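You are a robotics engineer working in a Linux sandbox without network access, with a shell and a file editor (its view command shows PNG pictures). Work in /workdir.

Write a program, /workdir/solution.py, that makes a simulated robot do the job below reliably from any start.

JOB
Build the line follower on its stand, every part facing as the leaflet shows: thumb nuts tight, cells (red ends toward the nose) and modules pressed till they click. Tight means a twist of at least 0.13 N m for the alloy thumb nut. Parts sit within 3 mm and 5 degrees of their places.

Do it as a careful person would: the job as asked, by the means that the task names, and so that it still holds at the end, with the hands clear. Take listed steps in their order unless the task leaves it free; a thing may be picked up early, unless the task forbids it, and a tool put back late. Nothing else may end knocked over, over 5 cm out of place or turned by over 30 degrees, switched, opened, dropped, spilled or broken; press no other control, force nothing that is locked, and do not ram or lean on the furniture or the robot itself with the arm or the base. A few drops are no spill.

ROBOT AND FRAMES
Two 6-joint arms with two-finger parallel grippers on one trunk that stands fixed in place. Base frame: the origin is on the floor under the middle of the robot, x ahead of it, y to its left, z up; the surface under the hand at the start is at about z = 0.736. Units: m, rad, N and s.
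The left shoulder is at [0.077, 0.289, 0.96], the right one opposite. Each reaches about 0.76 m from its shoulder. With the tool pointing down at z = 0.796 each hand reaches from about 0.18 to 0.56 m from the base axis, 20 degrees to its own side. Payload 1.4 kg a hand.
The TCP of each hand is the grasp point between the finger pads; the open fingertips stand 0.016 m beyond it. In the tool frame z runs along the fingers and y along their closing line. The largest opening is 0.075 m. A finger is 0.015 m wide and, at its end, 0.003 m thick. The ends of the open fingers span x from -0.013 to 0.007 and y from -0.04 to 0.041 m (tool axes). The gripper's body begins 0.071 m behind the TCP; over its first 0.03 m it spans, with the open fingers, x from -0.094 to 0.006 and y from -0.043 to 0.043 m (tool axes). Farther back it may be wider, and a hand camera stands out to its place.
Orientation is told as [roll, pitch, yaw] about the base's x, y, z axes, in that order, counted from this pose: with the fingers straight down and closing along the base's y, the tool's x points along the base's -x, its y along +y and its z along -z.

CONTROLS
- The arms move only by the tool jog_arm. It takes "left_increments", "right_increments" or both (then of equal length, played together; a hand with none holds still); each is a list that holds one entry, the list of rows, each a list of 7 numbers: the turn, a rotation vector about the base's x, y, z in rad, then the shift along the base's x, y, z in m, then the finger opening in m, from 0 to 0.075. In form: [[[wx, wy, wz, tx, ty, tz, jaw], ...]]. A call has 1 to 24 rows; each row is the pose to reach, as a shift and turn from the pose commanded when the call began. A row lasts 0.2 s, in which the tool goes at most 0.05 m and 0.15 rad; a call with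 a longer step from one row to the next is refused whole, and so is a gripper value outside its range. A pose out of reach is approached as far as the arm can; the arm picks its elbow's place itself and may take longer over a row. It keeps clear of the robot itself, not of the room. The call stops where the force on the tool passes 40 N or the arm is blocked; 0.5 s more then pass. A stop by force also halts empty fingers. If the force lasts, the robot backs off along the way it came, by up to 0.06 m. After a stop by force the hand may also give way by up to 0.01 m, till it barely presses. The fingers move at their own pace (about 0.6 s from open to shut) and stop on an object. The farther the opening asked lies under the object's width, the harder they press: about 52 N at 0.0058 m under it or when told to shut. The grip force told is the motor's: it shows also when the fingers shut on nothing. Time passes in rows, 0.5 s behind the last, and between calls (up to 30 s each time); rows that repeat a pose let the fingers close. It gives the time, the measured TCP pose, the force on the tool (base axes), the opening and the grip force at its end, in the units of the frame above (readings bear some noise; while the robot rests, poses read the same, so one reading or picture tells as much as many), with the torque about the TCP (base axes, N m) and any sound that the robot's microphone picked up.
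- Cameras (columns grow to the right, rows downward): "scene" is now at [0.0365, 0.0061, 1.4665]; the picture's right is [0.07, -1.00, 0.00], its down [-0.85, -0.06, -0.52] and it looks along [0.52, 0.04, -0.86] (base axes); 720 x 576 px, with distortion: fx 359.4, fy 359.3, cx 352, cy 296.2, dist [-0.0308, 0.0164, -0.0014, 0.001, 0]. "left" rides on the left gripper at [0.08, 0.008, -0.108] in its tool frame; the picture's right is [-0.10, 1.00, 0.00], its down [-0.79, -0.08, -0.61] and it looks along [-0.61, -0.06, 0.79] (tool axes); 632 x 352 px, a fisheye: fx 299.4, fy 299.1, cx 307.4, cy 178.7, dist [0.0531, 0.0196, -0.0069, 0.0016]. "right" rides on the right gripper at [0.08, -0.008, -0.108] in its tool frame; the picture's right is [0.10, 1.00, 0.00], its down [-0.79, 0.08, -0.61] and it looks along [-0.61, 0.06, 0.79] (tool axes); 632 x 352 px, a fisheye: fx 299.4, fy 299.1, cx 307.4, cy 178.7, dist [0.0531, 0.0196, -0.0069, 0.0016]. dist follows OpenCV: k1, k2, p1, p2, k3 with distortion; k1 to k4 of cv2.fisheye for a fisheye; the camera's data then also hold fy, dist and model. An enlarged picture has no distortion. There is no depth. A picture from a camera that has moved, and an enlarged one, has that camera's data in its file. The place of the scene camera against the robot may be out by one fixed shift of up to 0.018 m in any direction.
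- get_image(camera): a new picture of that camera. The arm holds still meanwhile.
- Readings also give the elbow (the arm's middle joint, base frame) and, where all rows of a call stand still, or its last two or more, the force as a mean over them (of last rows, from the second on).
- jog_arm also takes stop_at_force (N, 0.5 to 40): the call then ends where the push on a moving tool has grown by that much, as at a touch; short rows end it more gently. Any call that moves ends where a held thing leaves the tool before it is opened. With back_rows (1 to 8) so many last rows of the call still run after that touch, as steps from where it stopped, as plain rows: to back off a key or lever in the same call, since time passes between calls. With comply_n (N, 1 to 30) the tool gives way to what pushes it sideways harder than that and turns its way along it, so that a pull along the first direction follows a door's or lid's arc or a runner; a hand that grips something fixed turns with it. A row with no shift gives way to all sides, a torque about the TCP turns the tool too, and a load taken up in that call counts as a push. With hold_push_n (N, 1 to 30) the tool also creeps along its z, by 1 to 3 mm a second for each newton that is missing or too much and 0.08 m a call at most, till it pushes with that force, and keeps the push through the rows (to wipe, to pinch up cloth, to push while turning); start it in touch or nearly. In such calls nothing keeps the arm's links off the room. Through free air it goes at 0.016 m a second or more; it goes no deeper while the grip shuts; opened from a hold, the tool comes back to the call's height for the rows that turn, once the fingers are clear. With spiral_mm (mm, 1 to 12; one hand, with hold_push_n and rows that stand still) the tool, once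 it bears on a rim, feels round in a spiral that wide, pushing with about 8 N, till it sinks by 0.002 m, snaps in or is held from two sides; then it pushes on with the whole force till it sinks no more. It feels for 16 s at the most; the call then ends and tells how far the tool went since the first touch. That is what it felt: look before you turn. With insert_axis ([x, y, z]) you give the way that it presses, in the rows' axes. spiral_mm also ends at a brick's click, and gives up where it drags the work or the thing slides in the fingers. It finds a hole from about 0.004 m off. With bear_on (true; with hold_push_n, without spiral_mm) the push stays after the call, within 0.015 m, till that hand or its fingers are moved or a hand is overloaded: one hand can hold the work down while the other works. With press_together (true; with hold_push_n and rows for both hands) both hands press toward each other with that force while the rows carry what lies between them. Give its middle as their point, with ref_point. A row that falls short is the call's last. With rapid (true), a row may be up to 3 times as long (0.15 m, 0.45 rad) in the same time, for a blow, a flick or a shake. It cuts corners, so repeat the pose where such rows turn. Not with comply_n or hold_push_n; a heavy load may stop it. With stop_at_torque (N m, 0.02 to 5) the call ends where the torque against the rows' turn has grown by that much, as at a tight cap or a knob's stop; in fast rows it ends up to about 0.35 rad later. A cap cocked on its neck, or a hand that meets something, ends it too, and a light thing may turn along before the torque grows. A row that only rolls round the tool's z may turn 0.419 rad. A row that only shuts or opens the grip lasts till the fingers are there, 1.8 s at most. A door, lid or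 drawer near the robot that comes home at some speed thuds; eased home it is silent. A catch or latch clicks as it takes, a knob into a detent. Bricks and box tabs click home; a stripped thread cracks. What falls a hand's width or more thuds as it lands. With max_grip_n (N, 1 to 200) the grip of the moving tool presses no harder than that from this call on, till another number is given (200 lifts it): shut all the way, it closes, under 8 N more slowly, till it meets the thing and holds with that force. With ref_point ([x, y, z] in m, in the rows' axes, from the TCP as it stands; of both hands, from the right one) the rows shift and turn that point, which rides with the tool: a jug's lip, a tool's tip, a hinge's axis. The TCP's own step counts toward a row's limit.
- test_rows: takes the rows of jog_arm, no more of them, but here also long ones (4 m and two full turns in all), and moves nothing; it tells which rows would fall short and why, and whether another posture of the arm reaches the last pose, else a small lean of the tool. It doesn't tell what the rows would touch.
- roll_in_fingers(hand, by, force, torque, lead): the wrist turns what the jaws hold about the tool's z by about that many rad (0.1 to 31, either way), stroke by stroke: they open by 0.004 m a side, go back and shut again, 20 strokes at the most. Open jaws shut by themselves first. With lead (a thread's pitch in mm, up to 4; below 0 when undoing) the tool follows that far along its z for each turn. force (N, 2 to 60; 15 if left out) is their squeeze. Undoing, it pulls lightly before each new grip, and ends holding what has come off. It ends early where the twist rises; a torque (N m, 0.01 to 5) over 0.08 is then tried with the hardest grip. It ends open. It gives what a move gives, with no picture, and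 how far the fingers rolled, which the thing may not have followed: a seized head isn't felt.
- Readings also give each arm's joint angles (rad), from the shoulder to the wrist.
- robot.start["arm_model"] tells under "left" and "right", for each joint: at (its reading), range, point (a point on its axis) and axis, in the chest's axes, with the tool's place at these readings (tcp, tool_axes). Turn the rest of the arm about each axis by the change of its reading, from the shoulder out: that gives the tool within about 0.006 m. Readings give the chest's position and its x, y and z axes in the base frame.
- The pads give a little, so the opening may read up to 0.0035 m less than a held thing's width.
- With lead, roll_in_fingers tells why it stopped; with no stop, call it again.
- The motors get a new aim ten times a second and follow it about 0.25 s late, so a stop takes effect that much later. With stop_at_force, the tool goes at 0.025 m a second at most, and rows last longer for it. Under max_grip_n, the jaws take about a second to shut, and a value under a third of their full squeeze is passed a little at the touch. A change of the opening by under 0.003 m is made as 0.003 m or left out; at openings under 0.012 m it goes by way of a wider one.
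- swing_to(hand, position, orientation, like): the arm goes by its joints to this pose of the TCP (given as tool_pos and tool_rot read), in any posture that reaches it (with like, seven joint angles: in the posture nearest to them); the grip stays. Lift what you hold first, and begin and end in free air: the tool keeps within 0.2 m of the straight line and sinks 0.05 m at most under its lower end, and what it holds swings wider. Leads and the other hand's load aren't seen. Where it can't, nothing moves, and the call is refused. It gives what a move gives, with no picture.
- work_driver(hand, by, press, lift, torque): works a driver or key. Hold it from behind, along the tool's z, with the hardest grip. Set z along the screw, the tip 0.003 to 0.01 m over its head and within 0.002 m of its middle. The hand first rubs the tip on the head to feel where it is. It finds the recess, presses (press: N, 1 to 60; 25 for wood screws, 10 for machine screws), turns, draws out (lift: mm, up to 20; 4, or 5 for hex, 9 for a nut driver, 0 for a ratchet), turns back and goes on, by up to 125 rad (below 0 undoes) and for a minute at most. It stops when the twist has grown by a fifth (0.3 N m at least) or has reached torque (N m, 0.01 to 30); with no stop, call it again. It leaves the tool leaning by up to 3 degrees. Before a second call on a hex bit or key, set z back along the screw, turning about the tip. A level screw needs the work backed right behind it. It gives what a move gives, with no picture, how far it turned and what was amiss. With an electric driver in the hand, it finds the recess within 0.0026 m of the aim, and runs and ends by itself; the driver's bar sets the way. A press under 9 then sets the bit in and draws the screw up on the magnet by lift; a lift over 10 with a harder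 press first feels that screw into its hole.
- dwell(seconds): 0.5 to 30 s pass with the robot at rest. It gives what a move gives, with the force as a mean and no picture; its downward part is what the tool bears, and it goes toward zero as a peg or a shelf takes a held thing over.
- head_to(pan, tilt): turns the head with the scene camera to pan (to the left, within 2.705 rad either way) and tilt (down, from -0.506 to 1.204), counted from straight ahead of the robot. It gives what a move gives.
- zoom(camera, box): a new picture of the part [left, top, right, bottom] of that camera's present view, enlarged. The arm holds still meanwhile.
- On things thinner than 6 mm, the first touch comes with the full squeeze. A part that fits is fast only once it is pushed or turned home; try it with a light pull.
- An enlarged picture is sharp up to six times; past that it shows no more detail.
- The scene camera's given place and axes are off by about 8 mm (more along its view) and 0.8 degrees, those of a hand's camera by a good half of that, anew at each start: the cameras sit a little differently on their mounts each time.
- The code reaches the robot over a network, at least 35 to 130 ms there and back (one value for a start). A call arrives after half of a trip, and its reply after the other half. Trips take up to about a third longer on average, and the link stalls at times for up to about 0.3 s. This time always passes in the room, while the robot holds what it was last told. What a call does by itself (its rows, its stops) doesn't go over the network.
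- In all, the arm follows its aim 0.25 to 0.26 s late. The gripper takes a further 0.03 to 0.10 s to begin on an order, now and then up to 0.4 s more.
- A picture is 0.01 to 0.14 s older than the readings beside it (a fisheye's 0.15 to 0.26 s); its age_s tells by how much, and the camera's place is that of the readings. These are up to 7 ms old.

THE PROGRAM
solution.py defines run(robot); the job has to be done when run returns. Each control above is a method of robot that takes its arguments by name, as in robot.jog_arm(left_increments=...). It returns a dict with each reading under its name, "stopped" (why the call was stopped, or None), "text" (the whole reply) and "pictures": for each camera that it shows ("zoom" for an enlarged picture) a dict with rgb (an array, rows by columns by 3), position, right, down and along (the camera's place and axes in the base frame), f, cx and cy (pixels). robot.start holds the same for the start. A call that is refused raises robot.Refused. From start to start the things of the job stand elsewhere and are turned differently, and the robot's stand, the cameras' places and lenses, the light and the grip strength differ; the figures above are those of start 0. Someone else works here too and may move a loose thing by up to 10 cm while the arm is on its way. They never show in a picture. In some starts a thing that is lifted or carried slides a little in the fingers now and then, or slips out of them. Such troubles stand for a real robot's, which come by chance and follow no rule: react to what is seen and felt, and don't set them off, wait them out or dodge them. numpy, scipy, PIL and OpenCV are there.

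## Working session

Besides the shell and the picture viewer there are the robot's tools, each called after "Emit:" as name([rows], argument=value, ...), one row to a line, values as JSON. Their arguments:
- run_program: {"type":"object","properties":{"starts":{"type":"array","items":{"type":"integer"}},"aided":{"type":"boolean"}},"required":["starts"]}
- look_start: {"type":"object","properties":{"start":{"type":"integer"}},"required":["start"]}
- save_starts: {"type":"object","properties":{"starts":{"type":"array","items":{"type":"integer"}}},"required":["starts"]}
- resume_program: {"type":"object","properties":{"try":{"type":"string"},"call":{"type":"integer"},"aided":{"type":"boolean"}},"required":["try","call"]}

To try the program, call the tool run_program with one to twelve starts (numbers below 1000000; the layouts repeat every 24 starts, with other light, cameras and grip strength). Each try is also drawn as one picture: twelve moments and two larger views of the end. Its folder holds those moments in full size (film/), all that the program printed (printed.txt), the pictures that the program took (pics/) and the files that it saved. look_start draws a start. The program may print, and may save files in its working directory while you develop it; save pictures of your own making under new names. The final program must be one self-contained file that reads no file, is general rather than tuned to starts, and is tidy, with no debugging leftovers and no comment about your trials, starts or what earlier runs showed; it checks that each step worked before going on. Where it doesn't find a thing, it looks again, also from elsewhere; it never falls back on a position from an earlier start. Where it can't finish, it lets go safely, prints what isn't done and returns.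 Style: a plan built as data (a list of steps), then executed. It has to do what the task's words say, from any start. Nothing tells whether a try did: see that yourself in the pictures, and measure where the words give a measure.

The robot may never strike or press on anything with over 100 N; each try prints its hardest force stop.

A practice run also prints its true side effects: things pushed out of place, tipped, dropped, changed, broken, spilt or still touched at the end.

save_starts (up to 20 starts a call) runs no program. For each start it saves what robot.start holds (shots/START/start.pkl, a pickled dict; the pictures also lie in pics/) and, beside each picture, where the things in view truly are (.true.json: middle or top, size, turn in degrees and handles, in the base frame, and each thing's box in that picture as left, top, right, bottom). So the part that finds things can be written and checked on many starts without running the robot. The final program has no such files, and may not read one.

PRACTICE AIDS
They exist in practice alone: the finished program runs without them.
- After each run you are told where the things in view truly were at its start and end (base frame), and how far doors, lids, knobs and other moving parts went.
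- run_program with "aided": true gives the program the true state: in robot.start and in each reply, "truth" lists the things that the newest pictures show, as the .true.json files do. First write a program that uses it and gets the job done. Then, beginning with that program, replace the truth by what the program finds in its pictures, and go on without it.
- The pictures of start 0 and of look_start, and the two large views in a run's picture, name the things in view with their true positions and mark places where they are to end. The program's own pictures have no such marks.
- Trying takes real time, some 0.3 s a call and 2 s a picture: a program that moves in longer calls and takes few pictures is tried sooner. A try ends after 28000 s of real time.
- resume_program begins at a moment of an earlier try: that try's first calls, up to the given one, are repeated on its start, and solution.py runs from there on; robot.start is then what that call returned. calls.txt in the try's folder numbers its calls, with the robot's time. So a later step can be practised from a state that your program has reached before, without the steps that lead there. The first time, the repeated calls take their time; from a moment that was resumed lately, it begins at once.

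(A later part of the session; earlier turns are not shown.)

```bash
cd /workdir; cat dev/src/n_plan.py
```

```text
# ----------------------------------------------------------------------------
# The plan, in the order of the leaflet, and its execution
# ----------------------------------------------------------------------------


@dataclass(frozen=True)
class Step:
    """A part, its seat (mm and degrees) on the chassis or on an earlier step's part, the gates on its way,
    how it is made fast, and the earlier steps whose parts it clamps."""
    name: str
    kind: str
    base: "Step | None"
    seat: tuple
    gates: tuple
    fastening: str = "none"
    clamps: tuple = ()


NEAR_BED, FAR_BED = ((Gate(26, (2, 1.5), (2, 2, 2), (0, 3 * side), beyond=0),
                      Gate(7.5, (0.8, 0.5), (1, 3, 1), (0, -0.4 * side), beyond=0, wall=(0, -side))) for side in SIDES)
BAR_POSTS = (Gate(17.2, (0.6, 0.6), (1.5, 1.5, 1.5), beyond=1), Gate(6, (0.6, 1), (1.5, 1.5, 1.5), beyond=1))
STUD = (Gate(6.5, (0.55, 0.55), (2, 2, 3)),)
CELL_HOLDER = (Gate(15, (0.6, 1.5), (4, 1.5, 1.5), (-0.7, 0)),
               Gate(9.4, (0.4, 0.9), (4, 1, 1), (0.2, 0), 0.8, benefit=0.7))
TWO_STUDS = (Gate(14, (0.7, 0.7), (1.5, 0.8, 0.45)),)
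SOCKET = (Gate(4, (0.45, 0.7), (1.2, 1.2, 1.2), through=0.7, benefit=0.25, lowest=0.3),)

DECK = Step("upper deck", "deck", None, (12, 0, 54, 0), TWO_STUDS)
DRIVE = (
    Step("near drive unit", "drive unit", None, (114, -8.4, 36.5, 0), NEAR_BED),
    Step("far drive unit", "drive unit", None, (114, 8.4, 36.5, 180), FAR_BED),
    Step("clamp bar", "clamp bar", None, (114, 0, 48.8, 0), BAR_POSTS),
)
PLAN = [
    *DRIVE,
    Step("nut on the clamp bar", "thumb nut", None, (114, 0, 54.8, 0), STUD, "screw", DRIVE),
    Step("far cell", "cell", None, (12.25, 17.5, 35, 0), CELL_HOLDER, "click"),
    Step("near cell", "cell", None, (12.25, -17.5, 35, 0), CELL_HOLDER, "click"),
    DECK,
    Step("front nut on the deck", "thumb nut", None, (-48, 0, 57, 0), STUD, "screw", (DECK,)),
    Step("rear nut on the deck", "thumb nut", None, (72, 0, 57, 0), STUD, "screw", (DECK,)),
    Step("buzzer", "buzzer", DECK, (-31, 0, 5.5, 0), SOCKET, "click"),
    Step("driver", "driver", DECK, (-2, 0, 5.5, 0), SOCKET, "click"),
    Step("controller", "controller", DECK, (29, 0, 5.5, 0), SOCKET, "click"),
    Step("range sensor", "range sensor", None, (-78.1, 0, 26.5, 0), SOCKET, "click"),
    Step("far line sensor", "line sensor", None, (-114.1, 29, 26.5, 0), SOCKET, "click"),
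    Step("near line sensor", "line sensor", None, (-114.1, -29, 26.5, 0), SOCKET, "click"),
]
TRIES = 12


def fitted_in(shop, step):
    return next((part for part in shop.parts if part.fitted == step.name), None)


def seat_of(shop, step):
    seat = frame(rot_z(step.seat[3] * DEG), np.array(step.seat[:3]) * MM)
    if step.base is None:
        return seat
    base = fitted_in(shop, step.base)
    return (base.pose if base else seat_of(shop, step.base)) @ seat


def bring_forward(shop):
    """Parts that the growing robot would put out of reach are first laid in front of it."""
    for part in [part for part in shop.parts if not part.on_rest and part.middle[1] > 0]:
        last = max(k for k, step in enumerate(PLAN) if step.kind == part.kind)
        now, later = (Journey(shop, part, seat_of(shop, PLAN[last])) for _ in range(2))
        later.terrain = Terrain([(SOLIDS[step.kind], seat_of(shop, step)) for step in PLAN[:last]], now.terrain)
        if abs(part.middle[0]) < 0.22 and not later.any_start().cost < now.any_start().cost + 1:
            hand = pick_up(shop, now)
            pose, _, opening = now.next_stop(hand, aside=True)
            put_down(shop, hand, pose, opening)


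def fetch(shop, step, seat):
    """Take up a part for a seat, with stops for a new grip if need be.

    A nut is always stood upright first, as only then is it known how deep it sits in the fingers.
    Gives the hand, the part's pose in the seat and how far the fingers may open there.
    """
    journey = min((Journey(shop, part, seat) for part in shop.parts if part.kind == step.kind and not part.fitted),
                  key=lambda journey: (not journey.part.in_the_way, journey.best_start().cost), default=None)
    if journey is None:
        raise Trouble(f"no {step.kind} is to be found")
    for _ in range(6):
        hand = pick_up(shop, journey)
        pose, arrived, opening = journey.next_stop(hand, step.kind == "thumb nut" and journey.part.pose[2, 2] < 0.9)
        if arrived:
            return hand, pose, opening
        put_down(shop, hand, pose, opening)
    raise Trouble(f"the {step.kind} cannot be turned the right way up")


def sits(shop, hand, part, pose):
    """Whether a part is seen in its seat, from where the hand is or else from two other places."""
    cameras = []
    for turn in range(3):
        hand = shop.go_and_see(part.middle, 0.5, cameras) if turn else hand
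        cameras.append(hand.camera[:3, 3])
        if locate(shop, hand, part, [pose, part.pose, *overturned(part.kind, pose)], pose):
            level = nearest_likeness(part.kind, pose, part.pose)
            miss = twist_of(part.pose @ inverse(level), part.middle)
            if norm(miss[3:]) < 2.8 * MM and norm(miss[:3]) < 4.8 * DEG:
                part.pose = motion(miss * [0, 0, 1, 1, 1, 0], part.middle) @ level
                return True
    return False


def screw_down(shop, step, nut, seat):
    """Tighten a nut, and see anew how the clamped parts sit, as they may have shifted within their play."""
    hand = Spanner(shop, nut, seat).tighten()
    if not sits(shop, hand, nut, nearest_likeness(nut.kind, seat, nut.pose)):
        raise Trouble("the thumb nut is not all the way down")
    shop.go_and_see(np.mean([fitted_in(shop, clamped).middle for clamped in step.clamps], axis=0), 0)
    for clamped in step.clamps:
        part = fitted_in(shop, clamped)
        if not sits(shop, shop.working, part, nearest_likeness(part.kind, seat_of(shop, clamped), part.pose)):
            print(f"The {clamped.name} is clamped, but is not seen to sit right.")


def carry_out(shop, step):
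    """Bring a part to its seat, make it fast and see that it sits."""
    seat, part = seat_of(shop, step), fitted_in(shop, step)
    if part is None:
        hand, pose, opening = fetch(shop, step, seat)
        checkpoint('held', shop)  #D
        hand.held.thread = THREAD * (step.fastening == "screw")
        pose = shift(z=hand.held.thread) @ pose
        insert(shop, hand, pose, step.gates)
        if step.fastening == "click":
            press_home(shop, hand, pose, step.gates)
        else:
            bed_down(shop, hand, pose, step.gates)
        part = let_go(shop, hand, opening)
        part.on_chassis = True
        withdraw(hand)
        if step.fastening == "click" and not hand.clicks:
            hand = press_from_above(shop, part, pose, step.gates[-1])
        if not sits(shop, hand, part, pose):
            if step.fastening != "click":
                raise Trouble(f"the {step.kind} does not sit right")
            print(f"The {step.name} has clicked, but is not seen to sit right.")
            part.pose = pose
        part.fitted = step.name
    if step.fastening == "screw":
        screw_down(shop, step, part, seat)


def recover(shop):
    """After a trouble, get both hands empty and clear."""
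    for hand in shop.hands:
        if hand.held and hand.empty:
            lose(shop, hand.give_up())
        elif hand.held:
            pose, _, opening = Journey(shop, hand.held, hand.load).next_stop(hand, aside=True)
            put_down(shop, hand, pose, opening)
        elif hand.gap > hand.jaw + 0.002:
            hand.grip(min(hand.gap + 0.008, OPEN))
        way = shop.way_up(hand, hand.q, shop.terrain())[1:]
        if way and hand is shop.working:
            hand.follow(way)


def attempt(shop, action):
    """Try an action again and again, with things put in order after each trouble; gives the last trouble if all fail.

    A hand that was held up has learnt a false friction, which is forgotten, and it shuns that pose from then on.
    """
    trouble, frictions = None, {hand: hand.friction.values for hand in shop.hands}
    for _ in range(TRIES):
        try:
            if trouble:
                recover(shop)
                search(shop)
            return action(shop)
        except (Trouble, shop.robot.Refused, ValueError, IndexError, cv2.error) as error:
            say('TROUBLE', error if isinstance(error, Trouble) else traceback.format_exc()[-700:], show=True)  #D
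            trouble, hand = error.with_traceback(None), shop.working
            if hand:
                hand.friction.values, hand.mishaps = frictions[hand], (*hand.mishaps, hand.pose)
    return trouble


def learn_mounts(shop):
    for hand in shop.hands:
        hand.learn_mount()


def find_parts(shop):
    search(shop, [(hand, np.array([-x * hand.side, y, 0])) for hand in shop.hands[::-1]
                  for x, y in ((0.12, -0.08), (0.38, -0.12), (0.25, 0.07))])


def stand_clear(shop):
    recover(shop)
    for hand in sorted(shop.hands, key=lambda hand: hand is not shop.working):
        shop.travel(hand, shop.folded(hand))


def run(robot):
    try:
        shop, steps = Workshop(robot), list(PLAN)
    except (Trouble, robot.Refused) as trouble:
        print(f"Nothing is done, because {trouble}.")
        return
    trouble = attempt(shop, learn_mounts) or attempt(shop, find_parts)
    checkpoint('ready', shop)  #D
    if not trouble:
        attempt(shop, bring_forward)
    while steps and not trouble:
        say('=== STEP', len(PLAN) - len(steps), steps[0].name)  #D
        trouble = attempt(shop, partial(carry_out, step=steps[0]))
        checkpoint(f'after{len(PLAN) - len(steps)}', shop)  #D
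        steps = steps if trouble else steps[1:]
    if steps:
        print(f"Stopped because {trouble}. Not done: {', '.join(step.name for step in steps)}.")
    if attempt(shop, stand_clear):
        print("Not done: the hands could not be drawn back.")
```

```bash
cd /workdir; cut -c1-190 runs/079_start203/log.txt | head -100
```

```text
[713 1367s] === STEP 9 buzzer
[713 1367s] start buzzer 14.01 right width 16.0 32.0 skew 0.0 along [-0.1   0.63 -0.77] tip [0.   2.45 4.83] 109
[714 1378s]   travel right 13 to [457.38  52.34  32.11] miss [ 0.03 -0.19  0.09  1.73  0.58 -2.99] None
[715 1378s]   look 0.66 162 [-0.03  0.03  0.   -0.15 -0.5   0.47]
[716 1378s] study [454.44  59.5   -2.89] [('buzz', 0, 398, 292, 0.81), ('buzz', 0, 342, 237, 0.86), ('buzz', 0, 398, 292, 0.81), ('buzz', 0, 396, 292, 0.83)]
[716 1378s] strips 0.21 0.0
[716 1378s]   found off by [-0.07 -0.02 -0.12 -0.93 -0.58 -0.15]
[717 1381s]   at grip [ 0.29  0.12 -0.11  1.28  0.31 -0.19]
[718 1383s]     nudge [ 0.    0.    0.    0.   -5.8   3.24] [ -0.02  -0.5   -0.21   2.02 -12.34   0.  ] 
[718 1383s]   settled [ 0.34  0.67  0.32 -0.78  0.31  0.15] [-0.18  0.38 -0.29]
[719 1384s]   gripped 15.0 of 16.0 55.3
[721 1385s]   look 0.33 14 [0. 0. 0. 0. 0. 0.]
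[721 1385s]   held 0.77 [ 0.21 -0.6  -0.38  0.77 -0.06  0.09]
[721 1385s] stop 11.89 True [-18.97  -0.28  68.6 ] tilt 0.0 along [-0.01  0.64 -0.77] 26.0
[722 1390s]   travel right 15 to [-19.45 -10.38  94.73] miss [-0.24  0.15  0.11 -0.52 -3.35 -2.  ] None
[723 1390s]   look 0.7 645 [ 0.15  0.02  0.25 -0.63  0.05  0.59]
[723 1390s]   held 0.71 [-0.11  0.3   0.16  0.05  0.   -0.01]
[725 1392s]   look 0.68 577 [ 0.1   0.05 -0.1   0.5   0.38  0.48]
[725 1392s]   held 0.64 [ 0.1  -0.91 -0.14 -0.13  0.02 -0.04]
[725 1392s]   line up [-0.7   0.31  0.   -1.93 -0.27  1.2 ] [-0.58  0.26  0.   -3.81 -0.64  0.6 ]
[726 1394s]     nudge [ 0.    0.    0.    0.   -6.72 12.19] [ 0.    1.4  -3.65  1.51 -3.02 11.62] 
[726 1394s]   lined   [-0.5  -0.2   0.36 -0.86 -0.54  0.52]
[727 1396s]   dipped [ 0.6   0.23 -0.43  0.22  0.98  3.75] gate 4 [-1.01  0.48  2.11]
[728 1396s]   look 0.67 579 [-0.01 -0.03 -0.03 -0.02 -0.15 -0.37]
[728 1396s]   held 0.6 [-0.05  0.34  0.02  0.07 -0.   -0.01]
[728 1396s]   seen   [ 0.24  0.25 -0.45  0.48  0.47  3.52]
[730 1400s]   look 0.67 577 [ 0.01  0.05 -0.12 -0.88 -0.75  0.22]
[730 1400s]   held 0.63 [ 0.06 -0.32 -0.12 -0.09 -0.01  0.  ]
[730 1400s]   rubbed [ 1.51  0.88 -0.5  -4.08  2.17  4.61]
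[732 1405s]   look 0.67 582 [ 0.02 -0.03 -0.14  0.96  0.64 -0.1 ]
[732 1405s]   held 0.64 [ 0.01  0.63  0.05  0.1  -0.01  0.02]
[732 1405s]   rubbed [-0.61  0.09 -0.27 -0.44 -2.67  2.37]
[733 1407s]   down [-0.37 -0.45  0.45  0.25 -1.54  2.01] [-6.07  3.91  4.89]
[734 1410s]   pressed 19 0 [-0.16 -0.42  0.38  0.57 -1.15  2.35] [-3.62  0.79  1.43]
[735 1410s]   look 0.65 575 [-0.03 -0.03  0.02 -0.93 -1.28 -0.27]
[735 1410s]   held 0.61 [-0.03 -0.19 -0.03 -0.05  0.04 -0.01]
[735 1410s]   seen   [ 0.01 -0.45  0.47 -0.3  -2.43  2.27]
[739 1416s]     nudge [  0.    -4.04   0.     0.   -10.33  11.64] [ 0.    0.16 -4.01  4.05 -7.42  9.63] 
[740 1416s]   look 0.7 576 [ 0.09  0.03 -0.05  0.05  0.39 -0.18]
[740 1416s]   held 0.62 [-0.02 -0.46  0.07 -0.06 -0.02 -0.01]
[740 1416s]   line up [-0.03 -0.47  0.77 -1.4   0.36  1.59] [-0.03 -0.39  0.64 -2.47  0.18  0.8 ]
[741 1418s]     nudge [ 0.   -2.86  0.    0.   -4.49  4.94] [ 0.    1.29 -1.93  0.49 -3.91  9.01] 
[741 1418s]   lined   [ 0.09 -0.78  0.88  0.25  0.55  0.96]
[742 1420s]   dipped [-0.28  0.86 -1.02 -0.08 -0.27  1.77] gate 4 [ 6.8  -5.5   0.98]
[743 1420s]   look 0.68 587 [-0.05 -0.02  0.03 -0.01  0.18  0.47]
[743 1420s]   held 0.65 [ 0.04  0.48  0.02  0.07 -0.03  0.02]
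[743 1420s]   seen   [-0.8   0.84 -1.02  0.   -0.28  2.45]
[744 1424s] SOUND heard: snap None
[744 1424s]   pressed 26 1 [-1.15  0.58 -0.98  1.   -1.6   0.98] [ 3.48 -3.67 -1.07]
[745 1428s]   pressed 31 1 [-0.9   0.74 -0.98  1.04 -1.71  0.78] [ 3.87 -3.6  -0.98]
[748 1431s]   look 0.64 559 [ 0.04 -0.03  0.09 -1.69 -0.91 -0.36]
[748 1431s]   located buzzer 0.84 [-0.33 -0.23 -1.1  -0.25 -0.87  0.63]
[748 1431s] TRUTH buzze [-18.7  -0.2  68.5] y-1 t0 chass [ 0.6  0.6 37.5] y0 t0
[748 1431s] done 9 64 s 35 calls
[749 1436s]   travel right 16 to [ 397.14 -266.04  325.01] miss [ 0.43 -0.32  0.45  0.87 -0.76  1.66] None
[751 1437s]   travel left 1 to [-296.11 -401.95  328.74] miss [-0.14 -0.01  0.14 -0.51  0.21 -0.06] None
```

```bash
cd /workdir; awk -F'[][ ]' '$2>=713 && $2<=800' runs/078_start203/log.txt | cut -c1-170 | head -110; ls runs/078_start203/*.pkl | grep cp_; cat dev/z12.py; cat dev/z2.py | head -120
```

```text
[713 1366s]   look 0.8 423 [ 0.1   0.08  0.26 -0.07  0.05  0.2 ]
[713 1366s]   located deck 0.93 [-0.52  0.24  0.49 -0.1   0.05 -0.38]
[713 1366s] TRUTH thumb [-47.3   0.3  63.5] y191 t0 thumb [72.1 -0.7 63.5] y-44 t0 thumb [113.9  -0.6  60.5] y73 t0 chass [ 0.6  0.6 37.5] y-1 t0
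[713 1366s] done 8 179 s 87 calls
[713 1366s] === STEP 9 buzzer
[713 1366s] start buzzer 14.01 right width 16.0 32.0 skew 0.0 along [-0.1   0.63 -0.77] tip [0.   2.45 4.83] 109
[714 1378s]   travel right 13 to [457.64  52.27  32.48] miss [-0.07 -0.06  0.16  2.    0.5  -2.61] None
[715 1378s]   look 0.66 163 [-0.04  0.03 -0.    0.09 -0.42  0.32]
[716 1378s] study [454.44  59.5   -2.89] [('buzz', 0, 406, 293, 0.8), ('buzz', 0, 347, 237, 0.85), ('buzz', 0, 406, 293, 0.8), ('buzz', 0, 405, 293, 0.79)]
[716 1378s] strips 0.21 0.0
[716 1378s]   found off by [-0.08 -0.01  0.23 -0.99 -0.68 -0.12]
[717 1381s]   at grip [ 0.31 -0.12  0.07  1.84  0.87  0.56]
[718 1382s]     nudge [ 0.    0.    0.    5.41 -7.76  2.95] [ 0.   -0.81 -0.04  8.11 -4.82  1.1 ] 
[718 1382s]   settled [-0.05  0.22  0.19  0.67 -0.56  0.14] [ 0.07 -1.4  -0.82]
[719 1384s]   gripped 15.0 of 16.0 55.0
[721 1385s]   look 0.32 14 [0. 0. 0. 0. 0. 0.]
[721 1385s]   held 0.78 [ 0.12 -0.11 -0.26  0.74 -0.07  0.09]
[721 1385s] stop 11.93 True [-18.97  -0.28  68.6 ] tilt 0.0 along [-0.01  0.64 -0.77] 26.0
[722 1390s]   travel right 15 to [-19.25 -10.67  95.34] miss [-0.06  0.23  0.21 -0.31 -2.57 -1.3 ] None
[723 1390s]   look 0.69 639 [ 0.15  0.02  0.25 -0.7   0.32  0.65]
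[723 1390s]   held 0.74 [-0.03  0.12  0.11  0.01  0.02 -0.02]
[725 1392s]   look 0.68 562 [ 0.08  0.04 -0.08  0.5   0.18  0.09]
[725 1392s]   held 0.66 [ 0.03 -0.85 -0.09 -0.09 -0.   -0.03]
[725 1392s]   line up [-0.97 -0.05  0.12 -1.31 -1.32  0.22] [-0.81 -0.04  0.1  -2.82 -1.93  0.11]
[726 1394s]     nudge [  0.     0.     0.     0.   -10.71  -5.65] [  0.     2.35  -4.17   0.99 -12.07  -8.59] 
[727 1395s]     nudge [ 0.    0.    0.    0.    0.   -7.68] [ 0.   -0.06  0.23  0.47  0.39 -4.93] 
[727 1395s]   lined   [-0.45  0.04 -0.67  0.25 -0.56  0.45]
[728 1397s]   dipped [ 0.36 -0.19  0.86  0.08  0.44  1.04] gate 4 [ 7.06 -5.75  0.98]
[729 1397s]   look 0.65 569 [ 0.01 -0.02 -0.   -0.21 -0.18  0.08]
[729 1397s]   held 0.66 [ 0.04  0.95 -0.13  0.13  0.02  0.02]
[729 1397s]   seen   [-0.59 -0.35  0.93  0.08 -0.13  1.07]
[729 1397s]   down [-0.59 -0.35  0.93  0.08 -0.13  1.07] [ 7.06 -5.75  0.98]
[730 1401s]   pressed 19 0 [-0.13  0.15  0.95 -1.14  0.93  3.32] [ 4.93 -4.31 -0.89]
[731 1401s]   look 0.67 578 [-0.   -0.05 -0.02  0.26 -0.12 -0.04]
[731 1401s]   held 0.62 [-0.13 -0.92  0.27 -0.13 -0.03 -0.04]
[731 1401s]   seen   [ 0.83  0.43  0.8  -1.03  1.18  4.56]
[734 1404s]   look 0.67 583 [-0.    0.03  0.01 -0.2  -0.07 -0.5 ]
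[734 1404s]   held 0.63 [ 0.1  -0.06 -0.2   0.    0.    0.01]
[734 1404s]   line up [-0.69  0.02 -0.88 -0.58  0.7   3.08] [-0.58  0.02 -0.73 -0.05  0.35  1.54]
[735 1406s]     nudge [ 0.   -5.06  0.    0.    0.    1.94] [ 0.   -2.94 -5.81  2.76  0.    0.  ] 
[735 1406s]   lined   [-0.77 -0.2  -0.73  0.82 -0.24 -0.14]
[736 1407s]   dipped [ 0.56 -0.16  0.88  0.01  0.28  0.48] gate 4 [ 4.83 -3.25  1.63]
[737 1411s]   pressed 26 0 [ 0.58 -0.16  0.86  0.09  0.28  0.47] [ 1.71 -1.93  1.26]
[738 1411s]   look 0.66 611 [ 0.    0.04 -0.02 -0.05 -0.14  0.52]
[738 1411s]   held 0.65 [-0.01  0.69 -0.03  0.09  0.02  0.01]
[738 1411s]   seen   [-0.08 -0.13  0.86  0.07 -0.01  1.04]
[739 1416s]   pressed 31 0 [ 0.17  0.16  0.86 -0.19  0.22  1.19] [-5.91  4.09  2.39]
[740 1416s]   look 0.65 609 [ 0.   -0.05  0.01 -0.01 -0.13 -0.44]
[740 1416s]   held 0.64 [-0.01 -0.67  0.05 -0.1  -0.   -0.01]
[740 1416s]   seen   [0.86 0.14 0.83 0.06 0.17 1.1 ]
[741 1421s]   pressed 35 0 [ 1.12  0.4   0.86 -0.09  0.34  0.33] [ 0.32 -1.59  1.47]
[742 1421s]   look 0.64 600 [-0.01  0.04  0.02 -0.19  0.07  0.56]
[742 1421s]   held 0.63 [ 0.04  0.05 -0.1  -0.    0.   -0.  ]
[742 1421s]   seen   [1.1  0.31 0.91 0.   0.38 1.11]
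[743 1426s]   pressed 37 0 [ 1.09  0.34  0.99 -0.22  0.37  1.19] [-2.91  1.33  1.63]
[744 1426s]   look 0.65 610 [-0.01 -0.04  0.01  0.22 -0.07 -0.36]
[744 1426s]   held 0.63 [ 0.   0.2 -0.   0.   0.   0. ]
[744 1426s]   seen   [0.9  0.32 1.   0.04 0.24 1.07]
[747 1433s]   travel right 15 to [-19.37  -7.52 120.41] miss [-0.1  -0.3   0.25  0.5   0.14 -0.94] None
[748 1433s]   look 0.91 638 [-0.05  0.2   0.31 -0.15  1.21  0.48]
[748 1433s]   located buzzer 0.4 [ 0.14  0.61  0.78  0.37 -0.17 -0.57]
[750 1437s]     nudge [  0.    -7.63   0.     0.   -15.75 -12.96] [  0.   -10.43  -3.63   4.35  -9.86 -13.23] 
[751 1438s]     nudge [ -4.77   0.     0.     0.   -22.64   1.93] [ -8.26  -1.42   3.91  -2.47 -24.02   3.52] 
[752 1440s]     nudge [ 3.17  0.    0.    0.    0.   -5.96] [ 3.08 -0.02 -0.67  1.53  0.   -0.1 ] 
[754 1444s]   prodded 19 0 [ 0.31 -0.47 -0.07  0.52  1.19 -3.7 ] [-5.19  3.04  0.57]
[755 1448s]   prodded 26 0 [ 0.49 -0.68 -0.3   0.85  1.89 -3.43] [ 6.13 -3.66 -0.79]
[756 1452s] SOUND heard: thud None
[756 1452s]   prodded 31 0 [ -1.23  -1.48  -0.1    3.12  -2.2  -16.14] [ 2.11 -2.42 -1.05]
[757 1457s]   prodded 35 0 [ -2.07  -1.76   0.18   3.13  -5.93 -21.28] [ 1.37 -2.28  0.36]
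[758 1461s]   prodded 37 0 [ -2.15  -1.69   0.21   3.01  -6.17 -21.31] [-3.68 -0.45  1.41]
[759 1462s] TROUBLE the buzzer does not click
[760 1464s] start buzzer 13.87 left width 16.0 32.0 skew 0.0 along [-0.02  0.64 -0.76] tip [0.   0.84 6.74] 109
[761 1476s]   travel right 16 to [ 396.72 -266.39  323.53] miss [ 0.51  0.29 -0.41  0.43 -1.06  0.5 ] None
[763 1481s]   travel left 15 to [-16.55  -9.81 107.78] miss [ 0.09 -0.23  0.13  1.41  0.1  -2.12] None
[764 1481s]   look 0.67 745 [-0.02 -0.08  0.02  0.23 -0.12  0.03]
[765 1481s]   look 0.63 553 [ 0.19 -0.04  0.13 -0.08 -0.58  0.18]
[765 1481s]   located buzzer 0.24 [-0.04  0.03 -0.1  -0.48 -0.34 -1.56]
[766 1481s] study [-18.59  -0.45  70.03] [('buzz', 147, -369, 251, 0.22), ('buzz', 5, -486, 249, 0.14), ('buzz', 147, -369, 251, 0.22), ('buzz', 150, -220, 175, 0.22)]
[767 1486s]   travel left 11 to [-82.09 -17.4  120.75] miss [-0.09 -0.04  0.37  0.35  1.37 -0.8 ] None
[768 1486s]   look 0.8 972 [-0.01  0.    0.03 -0.04 -0.11  0.02]
[769 1486s]   look 0.74 558 [ 0.03  0.11  0.26  0.09 -0.77  0.37]
[769 1486s]   located buzzer 0.15 [ 0.06 -0.42 -0.14 -0.79  0.58 -0.12]
[770 1486s] study [-18.59  -0.45  70.03] [('buzz', 0, -462, 277, 0.12), ('buzz', 0, -462, 277, 0.12)]
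[771 1486s] study [-18.59  -0.45  70.03] [('buzz', 0, -450, 273, 0.13), ('buzz', 0, -450, 273, 0.13)]
[772 1486s] study [108.59  26.24  61.8 ] [('buzz', 139, -36, 415, 0.14), ('buzz', 139, -36, 415, 0.14), ('buzz', 100, -139, 402, 0.13), ('buzz', 38, -280, 411, 0.11)]
[773 1486s] study [-3.18 67.24  7.  ] [('buzz', 103, 631, 345, 0.69), ('buzz', 103, 631, 345, 0.69), ('buzz', 103, 632, 345, 0.68), ('buzz', 103, 400, 318, 0.49)]
[773 1486s] strips -0.0 0.0
[773 1486s] TROUBLE the buzzer is no longer where it was
[773 1486s] start buzzer inf left width 16.0 0.0 skew -40.0 along [ 0.31 -0.92  0.24] tip [ 0.  -1.   4.3] 109
[774 1511s]   travel left 14 to [-295.97 -402.63  331.13] miss [ 0.32  0.4  -0.31 -0.49 -0.18  2.45] None
[776 1516s]   travel right 15 to [52.7  63.59 75.42] miss [-0.59 -0.06 -0.04  0.53 -1.33 -2.88] None
[777 1516s]   look 0.75 985 [ 0.05 -0.02  0.09  0.28  0.54  0.55]
[778 1516s] study [-3.99 68.6   8.1 ] [('buzz', 103, 114, 95, 0.87), ('buzz', 103, 114, 95, 0.87), ('buzz', 103, 113, 95, 0.86), ('buzz', 103, 81, 104, 0.4)]
[779 1519s]   travel right 5 to [42.71 52.15 83.32] miss [-0.17 -0.   -0.3  -0.13 -0.47  0.02] None
[780 1519s]   look 0.84 975 [ 0.03  0.02  0.12  0.16 -0.01 -0.06]
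[781 1519s] study [-3.99 68.6   8.1 ] [('buzz', 103, 561, 321, 0.79), ('buzz', 103, 561, 321, 0.79), ('buzz', 103, 561, 321, 0.79), ('buzz', 103, 561, 321, 0.78)]
[781 1519s] strips 0.0 0.0
[781 1519s] SEEN FROM ABOVE buzzer
[782 1522s]   travel right 5 to [54.18 65.47 76.91] miss [0.33 0.14 0.37 1.43 1.8  1.43] None
[783 1522s]   look 0.75 979 [ 0.02 -0.01  0.08  0.07 -0.14  0.61]
[783 1522s] TROUBLE there is no way to grip the buzzer
[783 1522s] start buzzer inf left width 16.0 0.0 skew -40.0 along [ 0.31 -0.92  0.24] tip [ 0.  -1.   4.3] 109
[784 1538s]   travel right 5 to [42.86 51.14 84.46] miss [-0.01 -0.04 -0.27 -0.13 -1.16  1.23] None
[785 1538s]   look 0.86 994 [ 0.03  0.03  0.11 -0.09  0.08  0.14]
[786 1538s] study [-3.84 68.3   8.04] [('buzz', 103, 552, 319, 0.78), ('buzz', 103, 552, 319, 0.78), ('buzz', 103, 553, 318, 0.8), ('buzz', 103, 553, 318, 0.79)]
[786 1538s] strips 0.01 0.0
[786 1538s] TROUBLE there is no way to grip the buzzer
[786 1538s] start buzzer inf left width 16.0 0.0 skew -40.0 along [ 0.31 -0.92  0.24] tip [ 0.  -1.   4.3] 109
[787 1557s]   travel right 13 to [-3.   35.33 91.51] miss [-0.16 -0.3   0.48 -0.38 -1.94 -0.98] None
[788 1557s]   look 0.8 766 [ 0.07 -0.01  0.11 -0.04  1.16  0.52]
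runs/078_start203/cp_0052_ready.pkl
runs/078_start203/cp_0066_cleared.pkl
runs/078_start203/cp_0079_held.pkl
runs/078_start203/cp_0100_after0.pkl
runs/078_start203/cp_0129_held.pkl
runs/078_start203/cp_0168_after1.pkl
runs/078_start203/cp_0197_held.pkl
runs/078_start203/cp_0222_after2.pkl
runs/078_start203/cp_0232_held.pkl
runs/078_start203/cp_0351_after3.pkl
runs/078_start203/cp_0376_held.pkl
runs/078_start203/cp_0427_after4.pkl
runs/078_start203/cp_0437_held.pkl
runs/078_start203/cp_0468_after5.pkl
runs/078_start203/cp_0483_held.pkl
runs/078_start203/cp_0498_after6.pkl
runs/078_start203/cp_0509_held.pkl
runs/078_start203/cp_0626_after7.pkl
runs/078_start203/cp_0636_held.pkl
runs/078_start203/cp_0713_after8.pkl
runs/078_start203/cp_0721_held.pkl
runs/078_start203/cp_0795_after9.pkl
runs/078_start203/cp_0804_held.pkl
runs/078_start203/cp_0818_after10.pkl
runs/078_start203/cp_0826_held.pkl
runs/078_start203/cp_0841_after11.pkl
runs/078_start203/cp_0867_held.pkl
runs/078_start203/cp_0883_after12.pkl
runs/078_start203/cp_0891_held.pkl
runs/078_start203/cp_0918_after13.pkl
runs/078_start203/cp_0948_held.pkl
runs/078_start203/cp_0961_after14.pkl
def experiment(robot):
    shop = begin(robot)
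    do_steps(shop, [i for i, step in enumerate(PLAN) if not fitted_in(shop, step)][:1])
def truth_report(shop, true, kinds=None):
    o = []
    for t in REC.truth:
        k = KINDS.get(t['name'], 'other')
        c = apply(inverse(true), np.array(t['centre'])) / MM
        if (kinds is None or k in kinds) and abs(c[0]) < 150 and abs(c[1]) < 80: o.append(f"{k[:5]} {np.round(c, 1)} y{t['yaw'] - np.degrees(np.arctan2(true[1, 0], true[0, 0])):.0f} t{t.get('tilt')}")
    say('TRUTH', *o)
def do_steps(shop, steps, tries=7):
    globals()['TRIES'] = tries
    fails = 0
    for i in steps:
        step = PLAN[i]; t0 = REC.t; c0 = REC.calls
        say('=== STEP', i, step.name)
        if attempt(shop, partial(carry_out, step=step)):
            print('FAILED at step', i); fails += 1
            if i in (0, 1, 2, 6) or fails > 2 or attempt(shop, recover): break
        if getattr(shop, 'true', None) is not None: truth_report(shop, shop.true, [step.kind, 'chassis'])
        say('done', i, round(REC.t - t0), 's', REC.calls - c0, 'calls')
        checkpoint(f'after{i}', shop)
    attempt(shop, stand_clear)
def begin(robot):
    globals()['TRIES'] = 3
    if BLOB:
        shop = restore(BLOB)
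        have = [p.kind for p in shop.parts + shop.lost + [h.held for h in shop.hands if h.held]]
        shop.lost += [Part(k, None) for k in set(LOOSE) for _ in range(LOOSE.count(k) - have.count(k))]
        if any(h.held for h in shop.hands): recover(shop)
        search(shop)
        return shop
    true = true_board(robot.start['truth']) if any(t['name'] == 'clamp bar' for t in robot.start.get('truth', [])) and any(t['name'] == 'upper deck' for t in robot.start['truth']) else None
    shop = Workshop(robot); shop.true = true
    assert not (attempt(shop, learn_mounts) or attempt(shop, find_parts))
    say('PARTS', *[f'{p.kind[:4]} {np.round(p.middle / MM)}' for p in shop.parts[4:]], 'LOST', *[p.kind for p in shop.lost])
    checkpoint('ready', shop)
    attempt(shop, bring_forward)
    checkpoint('cleared', shop)
    return shop
```

```bash
cd /workdir/dev; grep -n "def restore" -A25 *.py src/*.py | head -60; grep -n "def let_go" -A22 src/*.py; grep -n "def go_and_see" -A28 src/*.py; grep -n "^def locate" -A32 src/*.py; grep -n "^def pick_up" -A60 src/*.py
```

```text
e5.py:87:def restore(blob):
e5.py-88-    import io
e5.py-89-    shop = loads(io.BytesIO(zlib.decompress(base64.b64decode(blob)))); shop.ground = Terrain(shop.fixtures + shop.room); globals()['SHOP'] = shop
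e5.py-90-    return shop
e5.py-91-'''+s[k:]
e5.py-92-open('harness.py','w').write(s)
--
harness.py:52:def restore(blob):
harness.py-53-    import io
harness.py-54-    shop = loads(io.BytesIO(zlib.decompress(base64.b64decode(blob)))); shop.bench = Terrain(shop.fixtures); shop.ground = Terrain(shop.room, shop.bench); globals()['SHOP'] = shop
harness.py-55-    return shop
harness.py-56-def run(robot):
harness.py-57-    global REC
harness.py-58-    REC = Rec(robot); REC.calls = FIRST_CALL
harness.py-59-    import sys, types
harness.py-60-    me = sys.modules.setdefault(__name__, types.ModuleType(__name__))
harness.py-61-    for k, v in list(globals().items()):
harness.py-62-        if isinstance(v, type) and not hasattr(me, k): setattr(me, k, v)
harness.py-63-    t0 = time.time()
harness.py-64-    try: experiment(REC)
harness.py-65-    except Exception: print(traceback.format_exc()[-1200:]); LOG.write(traceback.format_exc())
harness.py-66-    print('calls', REC.calls, 'sim', round(REC.t), 'real', round(time.time() - t0))
harness.py-67-    pickle.dump(REC.log, open('log.pkl', 'wb')); LOG.close()
src/k_handle.py:199:def let_go(shop, hand, opening):
src/k_handle.py-200-    """Open the fingers, so that the part belongs to the bench again."""
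src/k_handle.py-201-    part = hand.give_up()
src/k_handle.py-202-    shop.parts.append(part)
src/k_handle.py-203-    hand.grip(opening)
src/k_handle.py-204-    return part
src/k_handle.py-205-
src/k_handle.py-206-
src/k_handle.py-207-def withdraw(hand):
src/k_handle.py-208-    hand.follow(hand.line(backed(hand.pose, 0.024), 0.009))
src/k_handle.py-209-
src/k_handle.py-210-
src/k_handle.py-211-def put_down(shop, hand, pose, opening):
src/k_handle.py-212-    kind, terrain = hand.held.kind, shop.support()
src/k_handle.py-213-    shop.travel(hand, hand.joints(shift(z=0.02) @ pose @ inverse(hand.hold)))
src/k_handle.py-214-    if not see_held(shop, hand, view_of_held(shop, hand, 0.3)):
src/k_handle.py-215-        see_held(shop, hand, view_of_held(shop, hand))
src/k_handle.py-216-    tool = pose @ inverse(hand.hold)
src/k_handle.py-217-    fingers = apply(tool, opened(FINGERTIPS, [hand.width, opening]).reshape(-1, 3))
src/k_handle.py-218-    tool = shift(z=max(0.0, -terrain.clearance(fingers))) @ tool
src/k_handle.py-219-    hand.approach(tool)
src/k_handle.py-220-    say('  put down', fmt(difference(hand.load, pose)), hand.force)  #D
src/k_handle.py-221-    part = let_go(shop, hand, opening)
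src/h_world.py:182:    def go_and_see(self, point, slant, shun=()):
src/h_world.py-183-        """Bring a camera close over a point; gives its hand."""
src/h_world.py-184-        hand, q = self.viewpoint(point, CLOSE_DISTANCE, self.hands, slant, shun)
src/h_world.py-185-        self.travel(hand, q)
src/h_world.py-186-        return hand
src/i_search.py:157:def locate(shop, hand, part, guesses, seat=None):
src/i_search.py-158-    """Find a part on the chassis from guesses of its pose; tells whether it shows.
src/i_search.py-159-
src/i_search.py-160-    One view tells little of its distance, so if it seems to be below its seat, it is in truth that much nearer.
src/i_search.py-161-    """
src/i_search.py-162-    others = [known.body for known in shop.parts if known is not part] + shop.fixtures
src/i_search.py-163-    view = shop.look(hand, part.middle, max(0.13, part.solid.span + 0.04), part)
src/i_search.py-164-    others += hand.bodies(view.pose @ inverse(hand.mount))
src/i_search.py-165-    fits = [(fit_edges([view], [(part.solid, start)], others, part.middle, stiffness(1.5 * DEG, MM), (12, 6, 3),
src/i_search.py-166-                       spacing=4), start)
src/i_search.py-167-            for start in guesses]
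src/i_search.py-168-    fit, start = max(fits, key=lambda item: item[0].match)
src/i_search.py-169-    say('  located', part.kind, fit.match, fmt(twist_of(fit.motion @ start @ inverse(guesses[0]), part.middle)))  #D
src/i_search.py-170-    snap('located', view, [(part.solid, fit.motion @ start)], others)  #D
src/i_search.py-171-    if fit.match > 0.4:
src/i_search.py-172-        part.pose = fit.motion @ start
src/i_search.py-173-        sight = part.middle - view.pose[:3, 3]
src/i_search.py-174-        sunk = 0.0 if seat is None else max(0.0, (apply(seat, part.solid.middle) - part.middle)[2])
src/i_search.py-175-        part.pose = shift(*sunk * sight / sight[2]) @ part.pose
src/i_search.py-176-    return fit.match > 0.4
src/i_search.py-177-
src/i_search.py-178-
src/i_search.py-179-def shows(shop, hand, part):
src/i_search.py-180-    """Whether a part is seen about where it is thought to lie; if so, its pose is put right."""
src/i_search.py-181-    if part.on_chassis and locate(shop, hand, part, [part.pose]):
src/i_search.py-182-        return True
src/i_search.py-183-    kinds = sorted({other.kind for other in [part, *shop.lost]})
src/i_search.py-184-    found = study(shop, hand, part.middle, kinds, max(0.11, part.solid.span + 0.05), part)
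src/i_search.py-185-    if not found or found.kind != part.kind:
src/i_search.py-186-        return False
src/i_search.py-187-    part.pose, part.match = found.pose, 1.0
src/i_search.py-188-    return True
src/i_search.py-189-
src/k_handle.py:176:def pick_up(shop, journey):
src/k_handle.py-177-    """Take the part of a journey from where it lies; gives the hand that holds it."""
src/k_handle.py-178-    part = journey.part
src/k_handle.py-179-    for _ in range(4):
src/k_handle.py-180-        start, expected = journey.start(), part.pose
src/k_handle.py-181-        if not np.isfinite(start.cost):
src/k_handle.py-182-            rake(shop, journey)
src/k_handle.py-183-            continue
src/k_handle.py-184-        hand, skew = start.hand, inverse(expected) @ turn_about(rot_z(start.skew), part.middle) @ expected
src/k_handle.py-185-        grip, hand.jaw = skew @ start.grip, start.opening
src/k_handle.py-186-        shop.travel(hand, hand.joints(backed(expected @ grip, HOVER)))
src/k_handle.py-187-        check_on(shop, hand, part)
src/k_handle.py-188-        part.pose = nearest_likeness(part.kind, part.pose, expected)
src/k_handle.py-189-        change = difference(part.pose @ grip, expected @ grip)
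src/k_handle.py-190-        say('  found off by', fmt(change))  #D
src/k_handle.py-191-        if norm(change[3:]) < 0.005 and norm(change[:3]) < 9 * DEG:
src/k_handle.py-192-            part.pose = part.pose @ skew
src/k_handle.py-193-            close_on(shop, part, start)
src/k_handle.py-194-            lift(shop, hand)
src/k_handle.py-195-            return hand
src/k_handle.py-196-    raise Trouble(f"the {part.kind} is never where it was seen")
src/k_handle.py-197-
src/k_handle.py-198-
src/k_handle.py-199-def let_go(shop, hand, opening):
src/k_handle.py-200-    """Open the fingers, so that the part belongs to the bench again."""
src/k_handle.py-201-    part = hand.give_up()
src/k_handle.py-202-    shop.parts.append(part)
src/k_handle.py-203-    hand.grip(opening)
src/k_handle.py-204-    return part
src/k_handle.py-205-
src/k_handle.py-206-
src/k_handle.py-207-def withdraw(hand):
src/k_handle.py-208-    hand.follow(hand.line(backed(hand.pose, 0.024), 0.009))
src/k_handle.py-209-
src/k_handle.py-210-
src/k_handle.py-211-def put_down(shop, hand, pose, opening):
src/k_handle.py-212-    kind, terrain = hand.held.kind, shop.support()
src/k_handle.py-213-    shop.travel(hand, hand.joints(shift(z=0.02) @ pose @ inverse(hand.hold)))
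src/k_handle.py-214-    if not see_held(shop, hand, view_of_held(shop, hand, 0.3)):
src/k_handle.py-215-        see_held(shop, hand, view_of_held(shop, hand))
src/k_handle.py-216-    tool = pose @ inverse(hand.hold)
src/k_handle.py-217-    fingers = apply(tool, opened(FINGERTIPS, [hand.width, opening]).reshape(-1, 3))
src/k_handle.py-218-    tool = shift(z=max(0.0, -terrain.clearance(fingers))) @ tool
src/k_handle.py-219-    hand.approach(tool)
src/k_handle.py-220-    say('  put down', fmt(difference(hand.load, pose)), hand.force)  #D
src/k_handle.py-221-    part = let_go(shop, hand, opening)
src/k_handle.py-222-    part.pose = lying(kind, settled(kind, pose[:3, :3]), part.middle, terrain)
src/k_handle.py-223-    withdraw(hand)
```

```bash
cd /workdir/dev; grep -n "    def " src/*hand*.py | head -60; ls src; grep -n "def read" -A22 src/*.py | head -60
```

```text
30:    def fitted(expected, start, spread, reaches):
a_math.py
b_solid.py
c_kit.py
d_vision.py
e_arm.py
f_eye.py
g_room.py
g_sight.py
h_world.py
i_search.py
j_grips.py
k_handle.py
l_fit.py
m_nut.py
n_plan.py
src/e_arm.py:81:def read_pose(reply, hand):
src/e_arm.py-82-    turn = Rotation.from_euler("xyz", reply[hand + "_tool_rot"]).as_matrix()
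src/e_arm.py-83-    return frame(turn @ TOOL_DOWN, reply[hand + "_tool_pos"])
src/e_arm.py-84-
src/e_arm.py-85-
src/e_arm.py-86-def camera_pose(picture):
src/e_arm.py-87-    left, _, right = np.linalg.svd(np.c_[picture["right"], picture["down"], picture["along"]])
src/e_arm.py-88-    return frame(left @ right, picture["position"])
src/e_arm.py-89-
src/e_arm.py-90-
src/e_arm.py-91-class Calibration:
src/e_arm.py-92-    """Where a hand truly is, in the board's frame, at given motor readings.
src/e_arm.py-93-
src/e_arm.py-94-    The unknowns are the pose of the arm's foot, offsets of the joints, their give under
src/e_arm.py-95-    gravity and the seat of the tool. What the newest picture adds is trusted near where it was taken.
src/e_arm.py-96-    """
src/e_arm.py-97-
src/e_arm.py-98-    SPREAD = np.r_[0.01, 0.01, 0.03, 0.02, 0.02, 0.02, 0.02, 0.05, 0.07, 0.1, 0.04, 0.05,
src/e_arm.py-99-                   1e-4, 0.002, 0.004, 0.015, 0.015, 0.01, 0.01, 0.01, 0.01, 0.0015, 0.0015, 0.0015]
src/e_arm.py-100-    UNEXPLAINED = np.r_[0.002, 0.002, 0.002, 0.0008, 0.0008, 0.0006]
src/e_arm.py-101-
src/e_arm.py-102-    def __init__(self, foot):
src/e_arm.py-103-        self.first_foot = foot
```

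```bash
cd /workdir/dev; grep -n "^class \|    def " src/e_arm.py src/f_eye.py | cut -c1-140; sed -n '/^class Arm/,/def joints/p' src/e_arm.py | head -90; sed -n '/^def check_on/,/^def /p' src/*.py
```

```text
src/e_arm.py:22:class Trouble(Exception):
src/e_arm.py:91:class Calibration:
src/e_arm.py:102:    def __init__(self, foot):
src/e_arm.py:109:    def adopt(self, values):
src/e_arm.py:114:    def slack(self, q):
src/e_arm.py:117:    def modelled(self, q):
src/e_arm.py:120:    def local(self, q):
src/e_arm.py:124:    def pose(self, q):
src/e_arm.py:127:    def rough_joints(self, T):
src/e_arm.py:131:    def joints(self, T):
src/e_arm.py:138:    def jacobian(self, q, point):
src/e_arm.py:142:    def slopes(self, q):
src/e_arm.py:148:    def doubt(self, q):
src/e_arm.py:153:    def learn(self, q, pose, covariance):
src/e_arm.py:168:class Friction:
src/e_arm.py:176:    def __init__(self):
src/e_arm.py:182:    def terms(q, direction, load=0.0):
src/e_arm.py:186:    def lead(self, q, direction, load=0.0):
src/e_arm.py:189:    def learn(self, q, direction, short):
src/e_arm.py:200:class Arm:
src/e_arm.py:203:    def __init__(self, robot, hand, board):
src/e_arm.py:213:    def take_pose(self, reading, angles=None):
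src/e_arm.py:224:    def take(self, reply):
src/e_arm.py:234:    def listen(self, reply):
src/e_arm.py:240:    def pose(self):
src/e_arm.py:243:    def joints(self, T):
src/e_arm.py:246:    def aim_for(self, q, direction, load=0.0):
src/e_arm.py:251:    def send(self, aims, jaws=None, **options):
src/e_arm.py:280:    def swing(self, aim):
src/e_arm.py:294:    def aims_along(self, start, path):
src/e_arm.py:301:    def follow(self, path, **options):
src/e_arm.py:312:    def line(self, T, step=0.02):
src/e_arm.py:319:    def approach(self, T):
src/e_arm.py:326:    def nudge(self, miss, point, gauge):
src/e_arm.py:346:    def settle(self, T, point, gauge, tries=4):
src/e_arm.py:355:    def loaded(self, q, point, wrench):
src/e_arm.py:359:    def bear_down(self, point, forces):
src/e_arm.py:364:    def grip(self, *openings):
src/f_eye.py:23:    def agreement(placed):
src/f_eye.py:75:class Hand(Arm):
src/f_eye.py:78:    def __init__(self, robot, hand, board):
src/f_eye.py:91:    def load(self):
src/f_eye.py:96:    def empty(self):
src/f_eye.py:99:    def give_up(self):
src/f_eye.py:105:    def send(self, aims, jaws=None, **options):
src/f_eye.py:112:    def camera(self):
src/f_eye.py:115:    def picture(self, direction, half):
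src/f_eye.py:131:    def view(self, point, width):
src/f_eye.py:138:    def bodies(self, tool=None):
src/f_eye.py:142:    def learn_mount(self):
src/f_eye.py:154:    def orient(self, view, landmarks, others, trust):
src/f_eye.py:165:        def fitted(start, first):
class Arm:
    """Moves are planned in joint angles; each joint's aim leads it by its friction and its play."""

    def __init__(self, robot, hand, board):
        self.robot, self.hand = robot, hand
        self.side = 1 if hand == "left" else -1
        self.stand = shift(0.06, 0.3 * self.side, 0.96)
        self.calibration = Calibration(inverse(board) @ self.stand)
        self.friction, self.weight = Friction(), 0.0
        self.jaw, self.clicks = OPEN, 0
        self.q = self.aim = self.motors = backward(inverse(self.stand) @ read_pose(robot.start, hand))
        self.take(robot.start)

    def take_pose(self, reading, angles=None):
        """Blend the readings of tool and joints; the links follow the motors once the gears' play is used up."""
        tool = inverse(self.stand) @ reading
        motors = backward(tool)
        J = jacobian(motors, tool[:3, 3]) * np.repeat([1, 7], 3)[:, None]
        signs = np.where(np.equal(JOINT_AXES, 1), 1, -self.side)
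        told, trust = (self.motors, 0.05) if angles is None else ((np.delete(angles, 2) - READ_ZEROS) * signs, 1)
        self.motors = motors + np.linalg.solve(J.T @ J + trust * np.eye(6), trust * (told - motors))
        driven = self.motors - FLEX * (self.aim - self.motors)
        self.q = np.clip(self.q, driven - GEAR_PLAY, driven + GEAR_PLAY)

    def take(self, reply):
        """Take in the readings of a reply."""
        if reply.get("stopped"):
            self.aim = backward(inverse(self.stand) @ read_pose(reply, self.hand))
        self.gap, self.angles = reply[self.hand + "_finger_gap"], list(reply[self.hand + "_joint angles"])
        self.take_pose(read_pose(reply, self.hand), self.angles)
        self.listen(reply)
        self.twist, self.rested = reply[self.hand + "_wrist_torque"][2], False
        self.force, self.reply = self.calibration.foot[:3, :3] @ reply[self.hand + "_ft_force"], {k: v for k, v in reply.items() if k != 'pictures'}  #D

    def listen(self, reply):
        sounds = " ".join(line for line in reply.get("text", "").splitlines() if "heard" in line)
        self.clicks += sounds.count("snap") + sounds.count("click")
        if sounds or reply.get('stopped'): say('SOUND', sounds, reply.get('stopped'))  #D

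    @property
    def pose(self):
        return self.calibration.pose(self.q)

    def joints(self, T):
def check_on(shop, hand, part):
    """Look at a part that a hand hovers over, and from above if it does not show; else it counts as lost."""
    hovering = hand.q
    shop.look(hand, part.middle, 0.4)
    if shows(shop, hand, part):
        return
    shop.travel(hand, shop.viewpoint(part.middle, CLOSE_DISTANCE, [hand])[1])
    wide = shop.look(hand, part.middle, 0.45)
    if not shows(shop, hand, part):
        lose(shop, part)
        take_stock(shop, hand, wide)
        raise Trouble(f"the {part.kind} is no longer where it was")
    say('SEEN FROM ABOVE', part.kind)  #D
    shop.travel(hand, hovering)
    shop.look(hand, part.middle, 0.4)
# ----------------------------------------------------------------------------
# Ways to grip the parts, and journeys from where they lie to where they belong
# ----------------------------------------------------------------------------


@dataclass(frozen=True)
class Pinch:
    """Two opposite faces of a part (mm): where they lie along an axis, and, in the other two axes,
    the rectangle that the pads can bear on and the places for the fingertips, each with a cost.
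    For a pinch across two edges, these axes are slanted by so many degrees about x and y."""
    axis: int
    faces: tuple
    patch: tuple
    anchors: tuple
    slant: tuple = (0, 0)


def board_pinches(width, length):
```

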